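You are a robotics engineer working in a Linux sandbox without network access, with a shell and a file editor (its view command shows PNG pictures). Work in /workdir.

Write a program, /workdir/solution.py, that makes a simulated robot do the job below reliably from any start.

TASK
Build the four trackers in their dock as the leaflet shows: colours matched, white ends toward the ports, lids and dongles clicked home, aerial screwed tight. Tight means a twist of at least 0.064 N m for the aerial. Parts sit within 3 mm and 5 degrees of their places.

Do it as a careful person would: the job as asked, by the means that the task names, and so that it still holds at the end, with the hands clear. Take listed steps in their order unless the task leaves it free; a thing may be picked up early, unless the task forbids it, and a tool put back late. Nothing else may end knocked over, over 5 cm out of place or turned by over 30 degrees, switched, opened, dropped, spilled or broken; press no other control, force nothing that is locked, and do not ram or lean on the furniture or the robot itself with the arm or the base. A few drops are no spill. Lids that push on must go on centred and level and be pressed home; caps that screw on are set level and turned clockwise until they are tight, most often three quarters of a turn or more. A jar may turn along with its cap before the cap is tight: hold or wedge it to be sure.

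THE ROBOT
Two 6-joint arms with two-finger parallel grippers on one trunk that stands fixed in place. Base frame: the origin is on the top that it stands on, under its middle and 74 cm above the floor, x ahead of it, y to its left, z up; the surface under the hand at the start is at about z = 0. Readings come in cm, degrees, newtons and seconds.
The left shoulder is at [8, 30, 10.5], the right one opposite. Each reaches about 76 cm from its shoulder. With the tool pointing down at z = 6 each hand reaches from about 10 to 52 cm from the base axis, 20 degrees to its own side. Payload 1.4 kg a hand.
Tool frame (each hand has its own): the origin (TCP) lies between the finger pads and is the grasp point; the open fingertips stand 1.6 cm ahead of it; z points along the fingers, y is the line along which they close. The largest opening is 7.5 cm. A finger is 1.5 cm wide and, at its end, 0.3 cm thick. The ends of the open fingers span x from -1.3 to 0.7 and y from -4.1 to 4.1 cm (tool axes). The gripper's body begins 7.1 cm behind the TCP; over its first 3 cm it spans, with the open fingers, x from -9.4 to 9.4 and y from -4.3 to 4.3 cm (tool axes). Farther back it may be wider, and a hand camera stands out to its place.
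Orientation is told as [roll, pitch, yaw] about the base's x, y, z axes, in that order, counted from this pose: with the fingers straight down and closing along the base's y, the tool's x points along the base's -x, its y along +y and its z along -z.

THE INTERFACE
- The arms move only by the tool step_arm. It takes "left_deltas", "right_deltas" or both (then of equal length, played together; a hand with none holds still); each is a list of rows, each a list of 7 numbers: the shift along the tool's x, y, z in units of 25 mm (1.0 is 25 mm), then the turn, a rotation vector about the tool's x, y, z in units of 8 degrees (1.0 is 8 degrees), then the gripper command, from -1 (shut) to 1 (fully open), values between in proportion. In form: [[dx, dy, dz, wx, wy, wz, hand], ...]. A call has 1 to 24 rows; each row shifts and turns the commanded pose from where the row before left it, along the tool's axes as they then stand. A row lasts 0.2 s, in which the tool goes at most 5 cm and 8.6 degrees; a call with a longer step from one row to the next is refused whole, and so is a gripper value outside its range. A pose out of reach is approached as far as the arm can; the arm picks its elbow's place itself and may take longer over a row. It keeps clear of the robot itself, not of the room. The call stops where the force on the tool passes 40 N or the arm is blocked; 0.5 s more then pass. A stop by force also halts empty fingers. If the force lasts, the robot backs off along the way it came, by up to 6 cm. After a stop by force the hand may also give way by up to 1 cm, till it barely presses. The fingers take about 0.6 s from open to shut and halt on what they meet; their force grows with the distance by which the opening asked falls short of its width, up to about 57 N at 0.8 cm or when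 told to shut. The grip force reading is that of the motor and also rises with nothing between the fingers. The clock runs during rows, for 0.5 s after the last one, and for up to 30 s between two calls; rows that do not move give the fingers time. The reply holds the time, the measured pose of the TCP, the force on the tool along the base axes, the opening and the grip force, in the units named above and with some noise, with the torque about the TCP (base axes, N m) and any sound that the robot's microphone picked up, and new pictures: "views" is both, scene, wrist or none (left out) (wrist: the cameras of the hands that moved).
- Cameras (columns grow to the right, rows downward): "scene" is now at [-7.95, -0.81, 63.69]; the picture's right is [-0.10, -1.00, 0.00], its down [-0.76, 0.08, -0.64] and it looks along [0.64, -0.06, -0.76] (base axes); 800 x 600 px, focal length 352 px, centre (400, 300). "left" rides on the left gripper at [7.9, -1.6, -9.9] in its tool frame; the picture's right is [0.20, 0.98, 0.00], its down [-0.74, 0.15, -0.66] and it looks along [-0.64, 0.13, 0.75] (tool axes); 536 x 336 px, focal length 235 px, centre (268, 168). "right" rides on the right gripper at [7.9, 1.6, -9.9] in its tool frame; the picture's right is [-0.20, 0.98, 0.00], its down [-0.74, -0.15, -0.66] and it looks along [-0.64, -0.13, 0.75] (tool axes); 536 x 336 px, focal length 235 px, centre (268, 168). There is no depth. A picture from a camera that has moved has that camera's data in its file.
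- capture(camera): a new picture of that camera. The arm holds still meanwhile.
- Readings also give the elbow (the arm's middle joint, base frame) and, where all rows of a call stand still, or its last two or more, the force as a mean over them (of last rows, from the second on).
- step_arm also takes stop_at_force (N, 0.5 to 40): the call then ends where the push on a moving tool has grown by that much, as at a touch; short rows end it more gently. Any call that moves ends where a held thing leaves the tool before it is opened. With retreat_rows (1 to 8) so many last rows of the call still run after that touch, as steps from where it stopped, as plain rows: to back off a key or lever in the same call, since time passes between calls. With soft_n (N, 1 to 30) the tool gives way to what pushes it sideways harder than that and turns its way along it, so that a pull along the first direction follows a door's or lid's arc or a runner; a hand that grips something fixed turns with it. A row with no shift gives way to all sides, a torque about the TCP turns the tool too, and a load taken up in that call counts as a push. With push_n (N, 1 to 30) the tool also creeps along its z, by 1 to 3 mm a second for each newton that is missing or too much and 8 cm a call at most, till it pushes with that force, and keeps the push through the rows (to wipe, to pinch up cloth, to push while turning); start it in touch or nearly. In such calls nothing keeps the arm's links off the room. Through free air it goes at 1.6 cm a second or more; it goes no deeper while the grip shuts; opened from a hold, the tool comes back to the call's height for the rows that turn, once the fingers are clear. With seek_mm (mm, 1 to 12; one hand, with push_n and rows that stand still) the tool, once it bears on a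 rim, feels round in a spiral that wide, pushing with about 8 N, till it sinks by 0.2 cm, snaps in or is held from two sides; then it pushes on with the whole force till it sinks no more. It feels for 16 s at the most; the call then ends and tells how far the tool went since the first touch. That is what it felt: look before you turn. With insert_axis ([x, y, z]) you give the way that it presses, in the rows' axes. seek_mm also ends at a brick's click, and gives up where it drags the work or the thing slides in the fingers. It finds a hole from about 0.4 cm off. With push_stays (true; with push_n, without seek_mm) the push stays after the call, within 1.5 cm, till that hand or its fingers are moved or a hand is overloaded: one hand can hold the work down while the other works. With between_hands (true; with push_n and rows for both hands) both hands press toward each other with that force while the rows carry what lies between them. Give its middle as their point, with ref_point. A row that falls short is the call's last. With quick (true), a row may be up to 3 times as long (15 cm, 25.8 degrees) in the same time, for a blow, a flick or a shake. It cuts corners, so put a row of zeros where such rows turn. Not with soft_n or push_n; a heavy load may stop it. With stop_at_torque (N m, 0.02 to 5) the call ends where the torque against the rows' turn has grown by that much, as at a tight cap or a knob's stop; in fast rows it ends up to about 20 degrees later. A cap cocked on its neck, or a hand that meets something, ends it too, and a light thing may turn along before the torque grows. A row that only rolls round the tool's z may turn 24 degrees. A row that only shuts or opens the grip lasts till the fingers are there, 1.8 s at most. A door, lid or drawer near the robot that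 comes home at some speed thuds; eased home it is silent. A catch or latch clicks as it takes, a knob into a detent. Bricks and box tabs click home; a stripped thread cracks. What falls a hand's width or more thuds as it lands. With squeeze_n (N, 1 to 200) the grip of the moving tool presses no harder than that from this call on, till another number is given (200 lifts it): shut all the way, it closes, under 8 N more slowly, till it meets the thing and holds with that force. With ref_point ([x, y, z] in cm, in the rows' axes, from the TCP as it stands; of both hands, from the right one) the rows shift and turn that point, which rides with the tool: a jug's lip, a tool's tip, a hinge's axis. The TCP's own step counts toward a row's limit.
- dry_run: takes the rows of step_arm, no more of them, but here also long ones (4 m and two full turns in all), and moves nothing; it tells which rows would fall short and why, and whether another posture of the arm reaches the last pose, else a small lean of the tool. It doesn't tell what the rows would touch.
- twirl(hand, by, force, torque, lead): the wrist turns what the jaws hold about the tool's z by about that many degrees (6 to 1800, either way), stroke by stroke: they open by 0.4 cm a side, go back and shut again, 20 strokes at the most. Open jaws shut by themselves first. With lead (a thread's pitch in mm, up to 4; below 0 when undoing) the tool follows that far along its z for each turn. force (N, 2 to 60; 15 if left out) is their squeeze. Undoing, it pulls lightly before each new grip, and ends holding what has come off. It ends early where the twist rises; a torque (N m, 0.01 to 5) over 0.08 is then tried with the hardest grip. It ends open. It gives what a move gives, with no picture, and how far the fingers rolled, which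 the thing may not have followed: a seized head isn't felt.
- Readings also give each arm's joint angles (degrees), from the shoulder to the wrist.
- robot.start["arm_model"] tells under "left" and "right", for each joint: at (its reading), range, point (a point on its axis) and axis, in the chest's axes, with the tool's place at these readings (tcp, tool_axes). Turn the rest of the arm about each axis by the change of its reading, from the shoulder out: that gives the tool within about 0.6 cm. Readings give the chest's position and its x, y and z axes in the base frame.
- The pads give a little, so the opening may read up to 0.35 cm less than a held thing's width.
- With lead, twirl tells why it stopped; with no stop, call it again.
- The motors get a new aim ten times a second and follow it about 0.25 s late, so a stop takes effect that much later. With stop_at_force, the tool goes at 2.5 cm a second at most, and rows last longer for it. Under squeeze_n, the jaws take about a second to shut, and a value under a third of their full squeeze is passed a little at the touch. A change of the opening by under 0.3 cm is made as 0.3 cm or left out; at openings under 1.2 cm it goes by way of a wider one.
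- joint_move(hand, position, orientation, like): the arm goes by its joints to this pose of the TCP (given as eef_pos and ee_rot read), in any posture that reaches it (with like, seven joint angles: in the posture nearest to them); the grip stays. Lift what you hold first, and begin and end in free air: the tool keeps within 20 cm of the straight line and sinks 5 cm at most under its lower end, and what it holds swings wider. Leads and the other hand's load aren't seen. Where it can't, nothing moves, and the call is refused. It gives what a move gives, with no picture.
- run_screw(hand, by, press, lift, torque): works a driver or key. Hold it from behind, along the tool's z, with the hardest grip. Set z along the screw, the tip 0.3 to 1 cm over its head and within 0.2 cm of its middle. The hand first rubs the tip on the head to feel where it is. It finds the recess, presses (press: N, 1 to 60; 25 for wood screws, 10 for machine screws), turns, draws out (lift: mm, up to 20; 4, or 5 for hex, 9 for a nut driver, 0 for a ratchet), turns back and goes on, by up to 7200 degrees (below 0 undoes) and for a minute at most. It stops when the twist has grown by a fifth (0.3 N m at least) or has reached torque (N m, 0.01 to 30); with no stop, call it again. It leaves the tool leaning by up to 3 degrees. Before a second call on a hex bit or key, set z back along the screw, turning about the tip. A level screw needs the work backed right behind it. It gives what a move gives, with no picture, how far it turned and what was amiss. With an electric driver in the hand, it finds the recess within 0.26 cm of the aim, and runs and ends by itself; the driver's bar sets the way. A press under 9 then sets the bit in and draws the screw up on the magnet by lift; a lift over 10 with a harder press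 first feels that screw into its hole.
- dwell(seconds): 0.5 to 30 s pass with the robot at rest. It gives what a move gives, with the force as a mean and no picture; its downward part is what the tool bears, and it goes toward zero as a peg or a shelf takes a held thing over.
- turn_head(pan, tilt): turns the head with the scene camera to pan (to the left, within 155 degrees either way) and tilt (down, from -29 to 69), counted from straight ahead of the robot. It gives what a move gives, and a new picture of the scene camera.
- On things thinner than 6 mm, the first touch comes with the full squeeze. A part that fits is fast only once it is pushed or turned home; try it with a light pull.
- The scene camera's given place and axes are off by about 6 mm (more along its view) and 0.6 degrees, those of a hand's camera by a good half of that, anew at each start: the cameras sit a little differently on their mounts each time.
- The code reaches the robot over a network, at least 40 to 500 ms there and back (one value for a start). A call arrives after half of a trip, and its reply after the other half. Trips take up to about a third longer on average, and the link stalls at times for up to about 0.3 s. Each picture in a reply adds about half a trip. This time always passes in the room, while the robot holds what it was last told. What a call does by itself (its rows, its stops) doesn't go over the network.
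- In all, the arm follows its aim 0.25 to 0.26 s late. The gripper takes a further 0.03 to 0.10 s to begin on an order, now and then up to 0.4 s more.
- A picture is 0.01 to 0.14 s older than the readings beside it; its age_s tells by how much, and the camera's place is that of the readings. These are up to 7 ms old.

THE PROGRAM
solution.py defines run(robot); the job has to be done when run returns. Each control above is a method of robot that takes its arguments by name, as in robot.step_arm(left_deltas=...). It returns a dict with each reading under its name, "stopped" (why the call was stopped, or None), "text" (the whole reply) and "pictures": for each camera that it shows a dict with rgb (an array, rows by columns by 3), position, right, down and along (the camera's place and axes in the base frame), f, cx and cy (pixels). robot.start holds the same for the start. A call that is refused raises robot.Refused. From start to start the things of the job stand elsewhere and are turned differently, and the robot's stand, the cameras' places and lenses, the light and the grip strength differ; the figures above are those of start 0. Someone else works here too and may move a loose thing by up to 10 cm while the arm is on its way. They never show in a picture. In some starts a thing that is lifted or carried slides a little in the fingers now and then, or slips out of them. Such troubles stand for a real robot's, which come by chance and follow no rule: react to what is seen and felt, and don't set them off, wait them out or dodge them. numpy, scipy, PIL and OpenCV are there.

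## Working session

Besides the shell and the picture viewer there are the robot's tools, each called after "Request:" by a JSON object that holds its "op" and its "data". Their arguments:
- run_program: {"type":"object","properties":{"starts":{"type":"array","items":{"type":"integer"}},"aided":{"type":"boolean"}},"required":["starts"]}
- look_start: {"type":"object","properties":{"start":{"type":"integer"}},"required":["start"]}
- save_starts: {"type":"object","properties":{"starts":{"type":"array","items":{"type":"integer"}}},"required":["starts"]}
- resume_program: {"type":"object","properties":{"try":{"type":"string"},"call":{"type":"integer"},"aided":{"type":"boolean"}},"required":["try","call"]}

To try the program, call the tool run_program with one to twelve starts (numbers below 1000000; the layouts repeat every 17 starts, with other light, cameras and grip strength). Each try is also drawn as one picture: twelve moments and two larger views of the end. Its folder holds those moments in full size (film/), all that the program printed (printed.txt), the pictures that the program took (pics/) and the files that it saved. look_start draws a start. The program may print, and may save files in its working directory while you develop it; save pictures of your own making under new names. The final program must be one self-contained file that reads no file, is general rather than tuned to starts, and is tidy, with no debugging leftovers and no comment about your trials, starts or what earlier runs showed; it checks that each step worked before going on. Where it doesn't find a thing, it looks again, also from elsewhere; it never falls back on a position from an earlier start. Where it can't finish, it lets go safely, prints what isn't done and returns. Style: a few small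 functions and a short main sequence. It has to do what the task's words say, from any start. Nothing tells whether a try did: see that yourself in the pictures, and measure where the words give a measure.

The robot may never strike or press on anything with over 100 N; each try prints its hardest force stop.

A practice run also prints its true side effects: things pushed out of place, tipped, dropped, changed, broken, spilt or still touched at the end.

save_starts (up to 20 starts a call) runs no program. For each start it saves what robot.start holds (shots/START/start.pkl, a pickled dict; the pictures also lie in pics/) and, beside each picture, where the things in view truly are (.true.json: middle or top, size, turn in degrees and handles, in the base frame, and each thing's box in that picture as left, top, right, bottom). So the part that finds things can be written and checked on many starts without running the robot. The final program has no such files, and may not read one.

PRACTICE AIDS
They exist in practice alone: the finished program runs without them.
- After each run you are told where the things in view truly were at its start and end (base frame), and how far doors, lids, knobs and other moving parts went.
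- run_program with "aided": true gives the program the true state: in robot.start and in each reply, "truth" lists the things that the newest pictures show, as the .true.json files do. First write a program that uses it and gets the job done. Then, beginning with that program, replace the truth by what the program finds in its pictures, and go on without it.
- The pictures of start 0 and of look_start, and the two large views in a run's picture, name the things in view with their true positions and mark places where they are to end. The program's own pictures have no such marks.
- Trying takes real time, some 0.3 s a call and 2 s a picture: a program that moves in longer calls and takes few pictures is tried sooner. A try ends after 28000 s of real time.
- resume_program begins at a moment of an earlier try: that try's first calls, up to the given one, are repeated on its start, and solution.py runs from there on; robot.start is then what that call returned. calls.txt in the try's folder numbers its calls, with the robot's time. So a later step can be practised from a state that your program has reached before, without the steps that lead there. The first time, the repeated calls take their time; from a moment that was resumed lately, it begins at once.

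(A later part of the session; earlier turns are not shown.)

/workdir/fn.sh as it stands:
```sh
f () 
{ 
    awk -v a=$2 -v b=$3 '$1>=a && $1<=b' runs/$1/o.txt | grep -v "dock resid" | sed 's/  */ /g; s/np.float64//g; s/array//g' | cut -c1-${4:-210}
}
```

```bash
cd /workdir && sed -n 680,700p runs/066_start257/calls.txt | cut -c1-260; grep -n "SAB" dbg.py | head; cat src/4_arm.py
```

```text
680 2182.4 s step_arm
681 2184.0 s step_arm
682 2189.0 s step_arm
683 2190.0 s joint_move
684 2191.6 s step_arm
685 2192.6 s joint_move
686 2193.9 s step_arm
687 2195.4 s step_arm
688 2197.0 s step_arm
689 2200.6 s step_arm
690 2205.5 s step_arm
691 2211.4 s step_arm
692 2214.3 s step_arm
693 2218.2 s step_arm
694 2229.4 s step_arm
695 2231.9 s turn_head
696 2235.7 s turn_head
697 2239.0 s turn_head
698 2241.6 s turn_head
699 2243.6 s turn_head
700 2258.9 s step_arm
113:SAB={'p':0,'todo':0,'rng':np.random.default_rng(1),'kinds':list(SEATS),'done':set()}
116:    arm=next((a for a in c.arms if a.name+'_deltas' in k and a.held),None); who={f.name for f in traceback.extract_stack()}; R=SAB['rng']
117:    if arm and SAB['todo'] and arm.opening==0 and who&{'travel','hover','rise'} and 'recover' not in who:
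120:            SAB['todo']-=1; n=R.integers(len(rows)//3,len(rows)-1); op=min(1,(arm.read('width')+1.5)/3.75-1)
121:            rows=(rows[:n]+[r[:6]+[op] for r in rows[n:n+2]])[-22:]+[[0]*6+[op]]*2; real_call(c,control,**{arm.name+'_deltas':rows}); say('SABOTAGE',arm.held.name,(arm.tool()@arm.held.T)[:3,3])
146:    if key not in SAB['done'] and name[0] in SAB['kinds']: SAB['done'].add(key); SAB['todo']=int(SAB['rng'].random()<SAB['p'])
# ---------------------------------------------------------------- An arm

SWEEP = np.array([.45, .4, .35, .2, .15, .1])  # about how far a degree of each joint moves the hand


def wander(ends, clear):
    """A way between two postures: random branches grow from both till they meet, then corners are cut."""
    trees = [[[q]] for q in ends]
    nearest = lambda tree, q: tree[norm((np.array([path[-1] for path in tree]) - q) * SWEEP, axis=1).argmin()]
    for n in range(4000):
        aim = np.average([*ends, [ends[n % 2][0], *PARK[1:]]], 0, rng.random(3) ** 2) + rng.normal(0, [25, 30, 30, 35, 30, 35])
        path = nearest(trees[n % 2], aim)
        step = path[-1] + (aim - path[-1]) * min(1, rng.uniform(2, 14) / norm((aim - path[-1]) * SWEEP))
        if clear(path[-1], step):
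            trees[n % 2].append(path + [step])
            other = nearest(trees[1 - n % 2], step)
            if clear(step, other[-1]):
                way = (path + [step] + other[::-1])[::1 - n % 2 * 2]
                for i in range(len(way)):
                    del way[i + 1:next((j for j in range(len(way) - 1, i + 1, -1) if clear(way[i], way[j])), 0)]
                return way
    raise Trouble('an arm found no clear way')


class Arm:
    """One arm, commanded in the joint angles that it reads; `tool` and `solve` link these to its true poses."""

    def __init__(self, cell, name):
        self.cell, self.name, self.side, self.balls = cell, name, SIDE[name], hand_balls(name)
        self.mount = camera_mount(cell.reply['pictures'][name], name)[0]
        self.command, self.opening, self.held, self.refused = self.reading(), 7.5, None, []
        self.assume(np.zeros(18))

    def assume(self, error):
        """Takes it that the base, the joints' zeros and the hand are off by this much."""
        self.base, self.zeros, self.flange = about([6, 30 * self.side, 10.5], pose(error[:6])), error[6:12], pose(error[12:])

    def read(self, what):
        return self.cell.reply[f'{self.name}_{what}']

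    def reading(self):
        roll, pitch, yaw = self.read('ee_rot')
        return joints(self.side, shift(*self.read('eef_pos')) @ turn('z', yaw) @ turn('y', pitch) @ turn('x', roll) @ DOWN)

    def frames(self, q):
        F = self.base @ np.array(links(self.side, q + self.zeros))
        F[6] = F[6] @ self.flange
        return F

    def tool(self, q=None):
        return self.frames(self.reading() if q is None else q)[6]

    def solve(self, T, force=None, point=None):
        """The joint angles for a true tool pose, at which the tool is to exert a force at a point."""
        q = joints(self.side, inv(self.base) @ T @ inv(self.flange), 14.9 + self.zeros[2]) - self.zeros
        return q if force is None else q + wind_up(self.side, q, force, point)

    def over(self, T, height, least=1.7):
        """Joint angles for a height over a pose: straight above it where the arm reaches that, else leaning back."""
        for straight in (height, min(height, least)):
            q = self.solve(shift(z=straight) @ T)
            if slack(q) > 2.5:
                break
        return q - [0, np.degrees((height - straight) / norm(T[:2, 3] - [6, 30 * self.side])), 0, 0, 0, 0]

    def limbs(self, q):
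        """The arm as obstacles."""
        F = self.frames(q)
        return [capsule(F[1, :3, 3], F[2, :3, 3], 5), capsule(apply(F[2], [-4, 0, 0]), F[3, :3, 3], 6),
                capsule(F[3, :3, 3], apply(F[6], [-4, 0, -9]), 6), block(F[6] @ shift(0, 0, -5), [9.5, 7, 7], 1)]

    def spread(self, opening):
        return self.balls[:, :3] + self.balls[:, 4:] * [0, opening / 2, 0]

    def clearance(self, q, blocks, opening, load=(), floor=0.):
        """The least gap that the arm, with points of a load, keeps from obstacles and the table."""
        F = self.frames(q)
        hand, radii = apply(F[6], np.vstack([self.spread(opening), *load])), np.r_[self.balls[:, 3], np.zeros(len(load))]
        near = blocks[distances(apply(F[6], [[0, 0, -7]]), blocks)[:, 0] < 21]
        gaps = np.minimum(distances(hand, near).min(0, initial=99), hand[:, 2] - floor) - radii
        limb = np.vstack([np.linspace(apply(F[2], [-4, 0, 0]), F[3, :3, 3], 5), F[[2, 4], :3, 3]])
        return min(gaps.min(), distances(limb, blocks).min() - 4.5)

    def self_clearance(self, q, opening):
        """The gap between the hand and the robot's body, as the robot reckons it for a command."""
        F = links(self.side, q)
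        body = np.array([*KEEP_OUT, block(F[1] @ shift(z=UPPER / 2), [0, 0, UPPER / 2], 3.3)])
        gap = (distances(apply(F[6], self.spread(opening)), body) - self.balls[:, 3]).min()
        return min([gap] + [2 * norm((q - refused) * SWEEP) - 4 for refused in self.refused])

    def blind(self, tool, point, blocks):
        """Tells if an obstacle stands between the camera and a point."""
        return distances(np.linspace(point, apply(tool, self.mount[:3, 3]), 25)[2:], blocks).min() < .2

    # Moving

    def play(self, *legs, look=False, lenient=False, **options):
        """Runs straight in the joints through legs, each its end and its least number of rows.

        With `lenient` the move may fall short or end early, as when the arm only presses on something.
        """
        way = [self.command]
        for end, least in legs:
            end = np.clip(end, *LIMITS + [[.3], [-.3]])
            path = [links(self.side, q)[6] for q in np.linspace(way[-1], end, 9)]
            pace = np.max([apart(a, b) for a, b in zip(path, path[1:])], axis=0) * 8 / [3.2, 7]
            way += list(np.linspace(way[-1], end, max(least, int(pace.max()) + 1) + 1)[1:])
        path, rest = [links(self.side, q)[6] for q in way[:25]], [(q, 1) for q in way[25:]]
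        steps = [vector(inv(a) @ b) / ([2.5] * 3 + [np.radians(8)] * 3) for a, b in zip(path, path[1:])]
        rows = {f'{self.name}_deltas': [[*step.tolist(), self.opening / 3.75 - 1] for step in steps]}
        reply = self.cell.call('step_arm', **rows, **({'views': 'wrist'} if look and not rest else {}), **options)
        self.command = aim = way[len(steps)]
        if reply['stopped'] or 'out of reach' in reply['text']:
            self.anchor()
            if 'left the tool' in reply['text']:
                raise Trouble('it has slipped from the fingers')
            if not lenient and (reply['stopped'] or norm((aim - self.command) * SWEEP) > 1):
                self.refused += [aim] * ("the robot's body" in reply['text'])
                raise Trouble(f"the {self.name} arm stopped: {reply['stopped'] or 'out of reach'}")
            rest = [] if reply['stopped'] else rest or [(self.command, 1)] * look
        if rest:
            return self.play(*rest, look=look, lenient=lenient, **options)
        return self.shot() if look else None

    def grip(self, opening, **options):
        self.opening = min(opening, 7.5)
        return self.play((self.command, 1), **options)

    def anchor(self):
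        """Makes the robot's commanded pose agree with `command` again."""
        self.command = self.reading()
        self.cell.call('joint_move', hand=self.name, position=self.read('eef_pos'), orientation=self.read('ee_rot'),
                       like=self.read('joint angles'))

    def route(self, goal, opening, margin):
        """Joint angles that lead to the goal clear of everything, on as low a way as is found."""
        blocks, ends = self.cell.obstacles(self), np.array([self.command, goal])
        load = apply(self.held.T, CORNERS * self.held.model.half) if self.held else ()
        gap = lambda q: min(self.clearance(q, blocks, opening, load, 1.5), self.self_clearance(q, opening) - .3)
        least, room = np.array([gap(q) for q in ends]) - .1, min(0, slack(self.command) - .1)

        def clear(a, b):
            return all(slack(q) > room and gap(q) > min(margin, *(least + .04 * abs(q - ends).max(1)))
                       for q in rng.permutation(np.linspace(a, b, int(abs(b - a) @ SWEEP) + 2)))

        lifted = [[self.over(self.tool(q), z) for q in ends] for z in (3, 6, 10)]
        raised = [ends - [0, angle, 0, 0, 0, 0] for angle in (12, 25, 40)]
        for vias in [[], *([np.mean(pair, 0)] for pair in lifted), *lifted, *raised, np.c_[ends[:, :1], [PARK[1:]] * 2]]:
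            path = [self.command, *vias, goal]
            if all(slack(q) > 0 for q in vias) and all(clear(a, b) for a, b in zip(path, path[1:])):
                return path[1:]
        return wander(ends, clear)[1:]

    def travel(self, goal, opening=None, margin=1.5, look=False):
        opening = self.opening if opening is None else min(opening, 7.5)
        path = self.route(goal, opening, margin)
        self.opening = opening
        return self.play(*((q, 2) for q in path), look=look)

    def descent(self, T, lag=None, straight=.6):
        """Legs that come down on a pose always in the same way, so that the joints trail by a known lag; and that lag."""
        aside, q = np.array([.9, 0, 0, 0, 1.2, 1.2]), self.solve(T)
        if lag is None:
            lag = np.clip((q - self.solve(shift(z=1) @ T) - aside) / 2, -FRICTION, FRICTION)
        above = [self.over(T, z, 0) + lag for z in (straight + .9, straight)]
        return [(above[0] + aside, 2), (above[1], 3), (q + lag, 2 + int(straight))], lag

    def hover(self, T, lag=None):
        """Comes down to a pose in free air; gives the picture from there and a better lag."""
        legs, lag = self.descent(T, lag)
        shot = self.play(*legs, look=True)
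        if apart(self.tool(), T)[0] > 2:
            self.anchor()
            raise Trouble(f'the {self.name} hand is not where it was sent')
        return shot, lag + .6 * (self.solve(T) - self.reading())

    def nudge(self, way, rows=1):
        """Shifts the fingertips with little change in the joints, for a joint that turns back upsets its lag."""
        here = self.tool(self.command) @ TIP
        J = np.array([vector(inv(here) @ self.tool(self.command + step) @ TIP) for step in np.eye(6)]) * [1, 1, 1, 12, 12, 12]
        self.play((self.command + np.linalg.solve(J @ J.T + .003 * np.eye(6), J[:, :3] @ (way @ here[:3, :3])), rows))

    def land(self, T, lag=None):
        """Comes down to a pose and makes up for what it falls short. Tells if the fingers got there and nothing twists them."""
        self.play(*self.descent(T, lag, 1.4)[0])
        leeway = .45 if (T @ TIP)[2, 3] < .65 else .12  # right over the table, the fingers cannot get too low
        for tries in range(6):
            miss, twist = (T @ TIP - self.tool() @ TIP)[:3, 3], np.degrees(abs(vector(inv(T) @ self.tool())[3:]))
            if (-.12 < miss[2] < leeway and norm(miss[:2]) < .3) or twist.max() > 1.5 or tries == 5:
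                return miss[2] > -.25 and twist[0] < 1.5
            miss[2] *= miss[2] < 0 or miss[2] > leeway
            self.nudge(.8 * miss)

    def touch_down(self):
        """Goes down in small steps till the arm stays behind its command. Tells if that was before the fingers got low."""
        first = None
        while (self.tool() @ TIP)[2, 3] > 1.8:
            self.play((self.solve(shift(z=-.4) @ self.tool(self.command)), 2))
            behind = self.tool()[2, 3] - self.tool(self.command)[2, 3]
            first = behind if first is None else first
            if behind > first + .65:
                return True
        return False

    def rise(self, height, look=False):
        T = self.tool(self.command)
        return self.play(*((self.over(T, z), 2) for z in (min(1.5, height / 2), height)), look=look)

    def shot(self):
        q, width = self.reading(), self.read('width')
        hand = [(FINGER[part] + [0, width / 2, 0]) * [1, s, 1] for s in (-1, 1) for part in ([0, 1, 2, 4, 5, 6], [2, 3, 5, 6])]
        hand.append([[x, y, z] for x, z in ((1, -6.5), (0, -14)) for y in (-6.5, 6.5)])
        picture = self.cell.reply['pictures'][self.name]
        hidden = [apply(self.tool(q), part) for part in hand] + [outline(self.limbs(q)[0])]
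        return Shot(picture, lambda: self.tool(q) @ self.mount, hidden)
```

```bash
cd /workdir && cat m.py; ls runs/066_start257/ runs/066_start257/film; ls runs/066_start257/pics | awk -F_ '$1>=640 && $1<=705' | tr '\n' ' '; sed -n 108,150p dbg.py
```

```text
import sys,cv2,numpy as np
"""m.py run cols scale ids... -> v/a.png"""
run,cols,sc=sys.argv[1],int(sys.argv[2]),float(sys.argv[3]); import glob
d=glob.glob(f'/workdir/runs/{run}*')[0]
ims=[cv2.resize(cv2.imread(f'{d}/ov/{int(i):03d}.jpg'),None,fx=sc,fy=sc,interpolation=cv2.INTER_AREA) for i in sys.argv[4:]]
from vis import save
save([i[...,::-1] for i in ims],'/workdir/v/a.png',cols)
runs/066_start257/:
calls.txt
ck
film
film.png
o.txt
ov
pics
printed.txt
sh
solution.py

runs/066_start257/film:
00_0s.png
01_3279s.png
02_3701s.png
03_3857s.png
04_4016s.png
05_4151s.png
06_4299s.png
07_4320s.png
08_4331s.png
09_4460s.png
10_4477s.png
11_4586s.png
640_left.json 640_left.png 644_left.json 644_left.png 645_left.json 645_left.png 646_left.json 646_left.png 653_left.json 653_left.png 655_right.json 655_right.png 656_right.json 656_right.png 663_right.json 663_right.png 670_right.json 670_right.png 685_right.json 685_right.png 688_right.json 688_right.png 689_right.json 689_right.png 691_right.json 691_right.png 693_scene.json 693_scene.png 694_scene.json 694_scene.png 695_scene.json 695_scene.png 696_scene.json 696_scene.png 697_scene.json 697_scene.png 698_left.json 698_left.png 699_left.json 699_left.png     T=r.T if r else S['sp'][0]; ids=[]
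    for s in shots:
        ids.append(overlay(s,[(MODELS[name],T)],'fallen')); keep('fallen',s,name=name,near=near,scene=[(mname(m),X) for m,X in scene],truth=S['truth'],n=S['n'])
    say('FALLEN %.1fs'%(time.time()-x),name,'merit %.2f'%S['sp'][1],'NONE' if not r else 'perched' if r.perched else 'table',T[:3,3],'up',T[2,:3],'from',(T[:2,3]-near[:2]).round(),vs(name,T),*ids)
wrap(prog,'fallen',lambda *a:time.time(),a_fallen)
SAB={'p':0,'todo':0,'rng':np.random.default_rng(1),'kinds':list(SEATS),'done':set()}
real_call=Cell.call
def sabotage(c,control,**k):
    arm=next((a for a in c.arms if a.name+'_deltas' in k and a.held),None); who={f.name for f in traceback.extract_stack()}; R=SAB['rng']
    if arm and SAB['todo'] and arm.opening==0 and who&{'travel','hover','rise'} and 'recover' not in who:
        rows=k[arm.name+'_deltas']
        if len(rows)>3 and R.random()<(.15 if 'take' in who else .6 if 'travel' in who else .4):
            SAB['todo']-=1; n=R.integers(len(rows)//3,len(rows)-1); op=min(1,(arm.read('width')+1.5)/3.75-1)
            rows=(rows[:n]+[r[:6]+[op] for r in rows[n:n+2]])[-22:]+[[0]*6+[op]]*2; real_call(c,control,**{arm.name+'_deltas':rows}); say('SABOTAGE',arm.held.name,(arm.tool()@arm.held.T)[:3,3])
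            arm.anchor(); r=real_call(c,control,**{arm.name+'_deltas':[[0]*6+[-1]]}); c.reply=dict(r,stopped='x',text='the held thing left the tool'); return c.reply
    return real_call(c,control,**k)
Cell.call=sabotage
wrap(prog,'set_down',lambda c,a,T:say('set down',T[:3,3]))
wrap(prog,'plan_slide',lambda c,j:time.time(),lambda r,x,c,j:say('SLIDE plan %.0fs'%(time.time()-x),'awk %.1f'%awkwardness(c,j[:1]),r and (r[0].name,r[1][:3,3],r[2],r[3])))
wrap(prog,'make_room',lambda c,j:(c.slid,c.dock,tdock()),lambda r,x,c,j:c.slid!=x[0] and say('SLID est',err(x[1],c.dock),'true',err(x[2],tdock()) if x[2] is not None else ''))
wrap(Cell,'audit',None,lambda r,x,c:say('AUDIT pending',pending(c)))
wrap(prog,'recover',lambda c:say('recover'))
wrap(prog,'tighten',lambda c:say('tighten'))
def b_land(a,T,*k): S['land']=T,[]; return S['n']
JOINTS=False
def a_play(r,x,a,*k,**o):
    if JOINTS: say('   cmd',a.command,'read',a.reading(),'robot',a.read('joint angles'),a.read('force'))
    if S.get('land'): S['land'][1].append('%.1f/%.1f/%.0fN'%(10*(a.tool()@TIP-S['land'][0]@TIP)[2,3],10*(a.tool(a.command)@TIP-S['land'][0]@TIP)[2,3],a.read('force')[2]))
def a_land(r,x,a,T,lag=None): say('land',r,S['n']-x-1,'open %.1f'%a.opening,err(T,a.tool()),'z/cmd',*S.pop('land')[1])
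wrap(Arm,'play',None,a_play); wrap(Arm,'land',b_land,a_land)
wrap(Arm,'anchor',lambda a:say('anchor: tool off command',err(a.tool(a.command),a.tool()),'lean %.1f'%np.degrees(np.arccos(-a.tool()[2,2]))))
def state(c):
    d={k:v for k,v in c.__dict__.items() if k not in('robot','reply','arms','loose','fitted','focus','distrusted')}
    return d,[{k:v for k,v in a.__dict__.items() if k!='cell'} for a in c.arms],[[(t.name,t.T,t.quality,t.perched) for t in L] for L in(c.loose,c.fitted)],S['n']
def b_install(c,name,place):
    say('=== install',name,place[0,3],'real %.0fs'%(time.time()-S['t0'])); os.makedirs('ck',exist_ok=True); pickle.dump(state(c),open('ck/%d.pkl'%S['n'],'wb'))
    if STOP and STOP(c,name): raise SystemExit
    key=(name,place[0,3])
    if key not in SAB['done'] and name[0] in SAB['kinds']: SAB['done'].add(key); SAB['todo']=int(SAB['rng'].random()<SAB['p'])
wrap(prog,'install',b_install)
def restore(robot,path):
    d,arms,(loose,fitted),S['n']=pickle.load(open(path,'rb')); c=Cell.__new__(Cell); c.__dict__.update(d,robot=robot,reply=robot.start,arms=[],loose=[Thing(*t[:3]) for t in loose],fitted=[Thing(*t[:3]) for t in fitted],focus=None,distrusted=[],visited=[],slid=d.get('slid',False))
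    for t,u in zip(c.loose,loose): t.perched=len(u)>3 and u[3]
```

```bash
cd /workdir && python3 m.py 066_start257 3 0.95 179 180 181 182 183 184; ls runs/066_start257/ov | sed -n 175,190p | tr '\n' ' '
```

```text
175.jpg 176.jpg 177.jpg 178.jpg 179.jpg 180.jpg 181.jpg 182.jpg 183.jpg 184.jpg 185.jpg 186.jpg 187.jpg 188.jpg 189.jpg 190.jpg 
```

View /workdir/v/a.png

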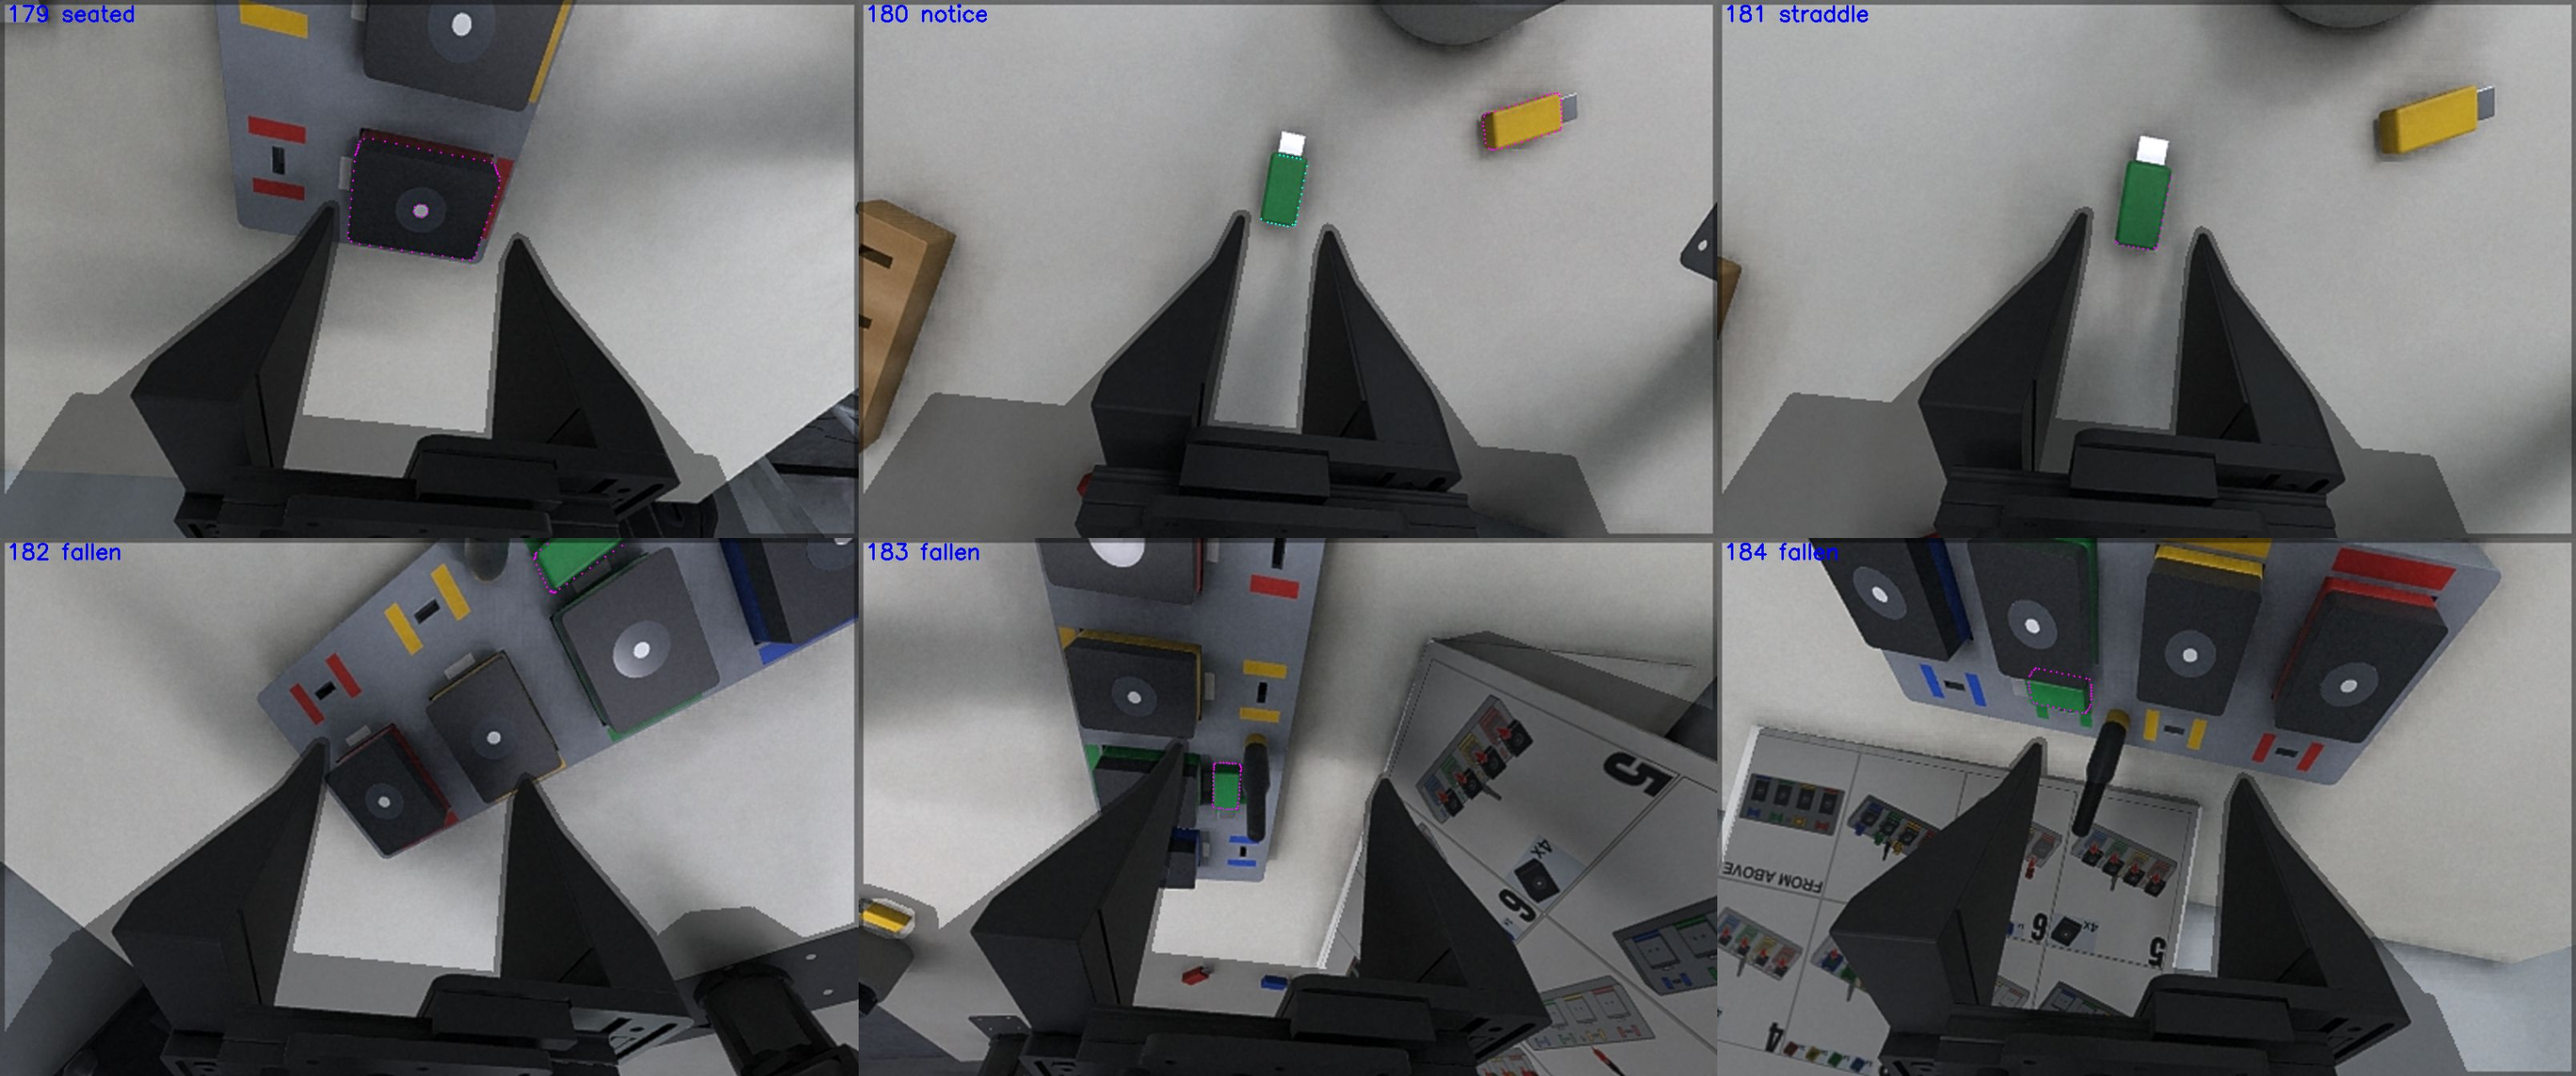

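```bash
cd /workdir && . ./fn.sh; f 066_start257 699 830 190 | grep -v "sight \|anchor\|!! " | head -60; python3 m.py 066_start257 4 0.7 185 186 187 188 189 190 191 192
```

```text
 699 2244 survey 6 dock mm [3.9, 4.1, 0.0] deg [0.0, 0.0, -0.0] ydon:0.82 rdon:0.78 bdon:0.97 rac:0.80 gdon:0.70 lid:0.56
 699 2244 === install ('dongle', 'green') 3.5 real 1134s
 699 2244 plan 3.1s left ('dongle', 'green') [40. 26.1 3.3] q0.70 yaw 180 tilt -38 -38 cost 24.7 ASIDE [27. 0.] up [-0. -1. -0.]->[ 0. -1. 0.]
 700 2259 notice im185 gone [] new []
 701 2261 straddle q0.00 mm [-0.0, 0.0, 0.0] deg [-0.0, 0.0, -0.0] im186
 702 2264 land True 0 open 6.8 mm [-0.1, -0.5, -0.4] deg [-0.0, 0.2, -0.2] z/cmd 0.3/-4.2/0N
 702 2264 straddle moved mm [-0.0, 0.0, 0.0] deg [-0.0, 0.0, -0.0] true-est [-2.5, 2.9, -0.6] yaw 180/-3 tilt 90 landed mm [-0.1, -0.5, -0.4] deg [-0.0, 0.2, -0.2]
 704 2267 took w 4.30 of 4.40 44.6
 704 2267 set down [27. 0. 0.59]
 709 2277 plan 0.3s left ('dongle', 'green') [27. 0. 0.6] q1.00 yaw 90 tilt -66 -8 cost 6.5 [3.5 4.4] 
 710 2282 notice im187 gone [] new []
 711 2285 straddle q0.76 mm [-0.4, 0.2, 0.1] deg [0.0, 0.2, 0.0] im188
 712 2287 land True 0 open 4.2 mm [0.2, 0.1, -0.4] deg [0.1, -0.1, -0.2] z/cmd 0.4/-3.4/0N
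 712 2287 straddle moved mm [-0.4, 0.2, 0.1] deg [0.0, 0.2, 0.0] true-est [-0.2, 3.5, 0.3] yaw 152/-29 tilt 90 landed mm [0.2, 0.1, -0.4] deg [0.1, -0.1, -0.2]
 714 2291 took w 1.70 of 1.78 38.9
 719 2300 land True 3 open 0.0 mm [0.4, 0.4, -0.6] deg [0.3, 0.6, -0.0] z/cmd -3.5/-2.4/0N -3.5/0.4/-1N -2.6/3.2/-1N 0.5/5.2/0N
 730 2317 touch True 6
 731 2318 gauge 1.00 mm [0.1, 16.9, 11.1] deg [56.3, -0.1, -0.0] true-est in dock [-0.8, -0.2, 0.6] tilt 1/0 im189 held [-0.19 -0.01 3.16] tilt -9
 733 2323 > step_arm stopped in row 6 (left hand): the held thing left the tool; the commanded pose is now the measured one ['heard: thud', 'stopped in row 6 (left hand): the held thing left
 734 2324 PRINT Trying again: it has slipped from the fingers.
 734 2324 recover
 741 2343 FALLEN 15.4s ('dongle', 'green') merit 0.51 table [49.17 31.33 0.59] up [0. 1. 0.] from [6. 3.] true-est [-4.7, 3.7, 0.1] yaw 33/29 tilt 90 im190 im191 im192
 747 2371 survey 6 dock mm [4.0, 4.1, 0.0] deg [0.0, 0.0, -0.0] gdon:0.95 ydon:0.81 rdon:0.78 bdon:0.93 rac:0.81 lid:0.56
 747 2371 === install ('dongle', 'green') 3.5 real 1211s
 747 2371 plan 1.3s left ('dongle', 'green') [49.4 31.3 0.6] q0.95 yaw 270 tilt 8 8 cost 9.6 ASIDE [24.5 0. ] up [0. 1. 0.]->[0. 1. 0.]
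 748 2386 notice im193 gone [] new []
 749 2389 straddle q0.70 mm [-0.2, -0.3, -0.3] deg [0.0, -0.3, -0.1] im194
 751 2393 land True 1 open 4.2 mm [-0.2, -0.1, 0.0] deg [0.1, 0.3, 0.0] z/cmd 1.3/-4.1/1N -0.1/-5.1/1N
 751 2393 straddle moved mm [-0.2, -0.3, -0.3] deg [0.0, -0.3, -0.1] true-est [-2.9, 3.8, 0.1] yaw 33/32 tilt 90 landed mm [-0.2, -0.1, 0.0] deg [0.1, 0.3, 0.0]
 753 2397 took w 1.70 of 1.78 38.2
 753 2397 set down [24.5 0. 0.59]
 759 2413 plan 0.4s left ('dongle', 'green') [24.5 0. 0.6] q1.00 yaw 90 tilt 66 0 cost 6.9 [3.5 4.4] 
 760 2416 notice im195 gone [] new []
 761 2418 straddle q0.64 mm [0.7, 0.2, 1.1] deg [0.1, -0.0, 0.0] im196
 762 2421 land True 0 open 4.2 mm [0.9, -0.0, -0.0] deg [-0.2, -0.2, -0.2] z/cmd -0.4/-3.9/1N
 762 2421 straddle moved mm [0.7, 0.2, 1.1] deg [0.1, -0.0, 0.0] true-est [-1.1, 1.7, -0.9] yaw 151/151 tilt 90 landed mm [0.9, -0.0, -0.0] deg [-0.2, -0.2, -0.2]
 764 2424 took w 1.01 of 1.78 0.0
 765 2425 > step_arm stopped in row 1 (left hand): the held thing left the tool; the commanded pose is now the measured one ['stopped in row 1 (left hand): the held thing left the tool; the 
 766 2427 PRINT Trying again: it has slipped from the fingers.
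 766 2427 recover
 774 2453 dock not seen im197
 774 2453 FALLEN 7.0s ('dongle', 'green') merit 0.83 table [24.01 0.68 0.59] up [ 0. -1. 0.] from [-0. 0.] true-est [-1.1, 4.2, 0.1] yaw 167/-14 tilt 90 im198 im199 im200
 780 2479 survey 6 dock mm [4.0, 3.9, 0.0] deg [0.0, 0.0, -0.0] ydon:0.79 gdon:0.79 bdon:0.96 rdon:0.93 rac:0.81 lid:0.56
 780 2479 === install ('dongle', 'green') 3.5 real 1272s
 780 2479 plan 0.3s left ('dongle', 'green') [24.2 0.9 0.6] q0.79 yaw 270 tilt 66 -16 cost 6.5 [3.5 4.4] 
 781 2494 notice im201 gone [] new []
 782 2497 straddle q0.73 mm [1.3, 0.2, 1.4] deg [-0.1, -0.4, -0.0] im202
 783 2500 land True 0 open 4.2 mm [-0.1, -0.7, 0.4] deg [0.4, -0.2, 0.1] z/cmd -0.3/-3.8/1N
 783 2500 straddle moved mm [1.3, 0.2, 1.4] deg [-0.1, -0.4, -0.0] true-est [-2.2, 1.5, -0.8] yaw 167/-13 tilt 90 landed mm [-0.1, -0.7, 0.4] deg [0.4, -0.2, 0.1]
 785 2503 took w 1.70 of 1.78 40.4
 787 2511 land True 0 open 0.0 mm [-0.1, 0.2, 0.7] deg [0.0, -0.2, 0.1] z/cmd -0.7/-2.7/0N
 796 2526 touch True 5
 797 2527 gauge 1.00 mm [0.2, 19.6, 17.4] deg [84.7, 0.1, 0.2] true-est in dock [1.1, 0.5, 0.5] tilt 1/2 im203 held [0.84 0.02 3.01] tilt -19
 803 2550 feel_in True mm [-0.3, 1.1, 4.6] deg [0.4, -0.2, 0.1] push 3.5
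 805 2553 > step_arm None ['heard: snap'] {'left': [-0.2, 0.1, 15.1]}
 806 2555 click True 2 mm [-0.8, 0.4, -1.3] deg [0.7, -0.2, 0.1]
 809 2559 INSPECT ('dongle', 'green') ok agreed 0.97 mm [-0.2, 0.8, -0.9] deg [0.3, -0.2, 0.0] TRUE off [-0.2, -0.1, -1.0] yaw -180 tilt 1 im207
 809 2559 === install ('dongle', 'yellow') -3.5 real 1313s
 809 2559 plan 0.2s left ('dongle', 'yellow') [6.5 7. 0.8] q0.79 yaw 270 tilt -78 -16 cost 11.2 [-3.5 4.4] 
 810 2564 notice im208 gone [] new []
```

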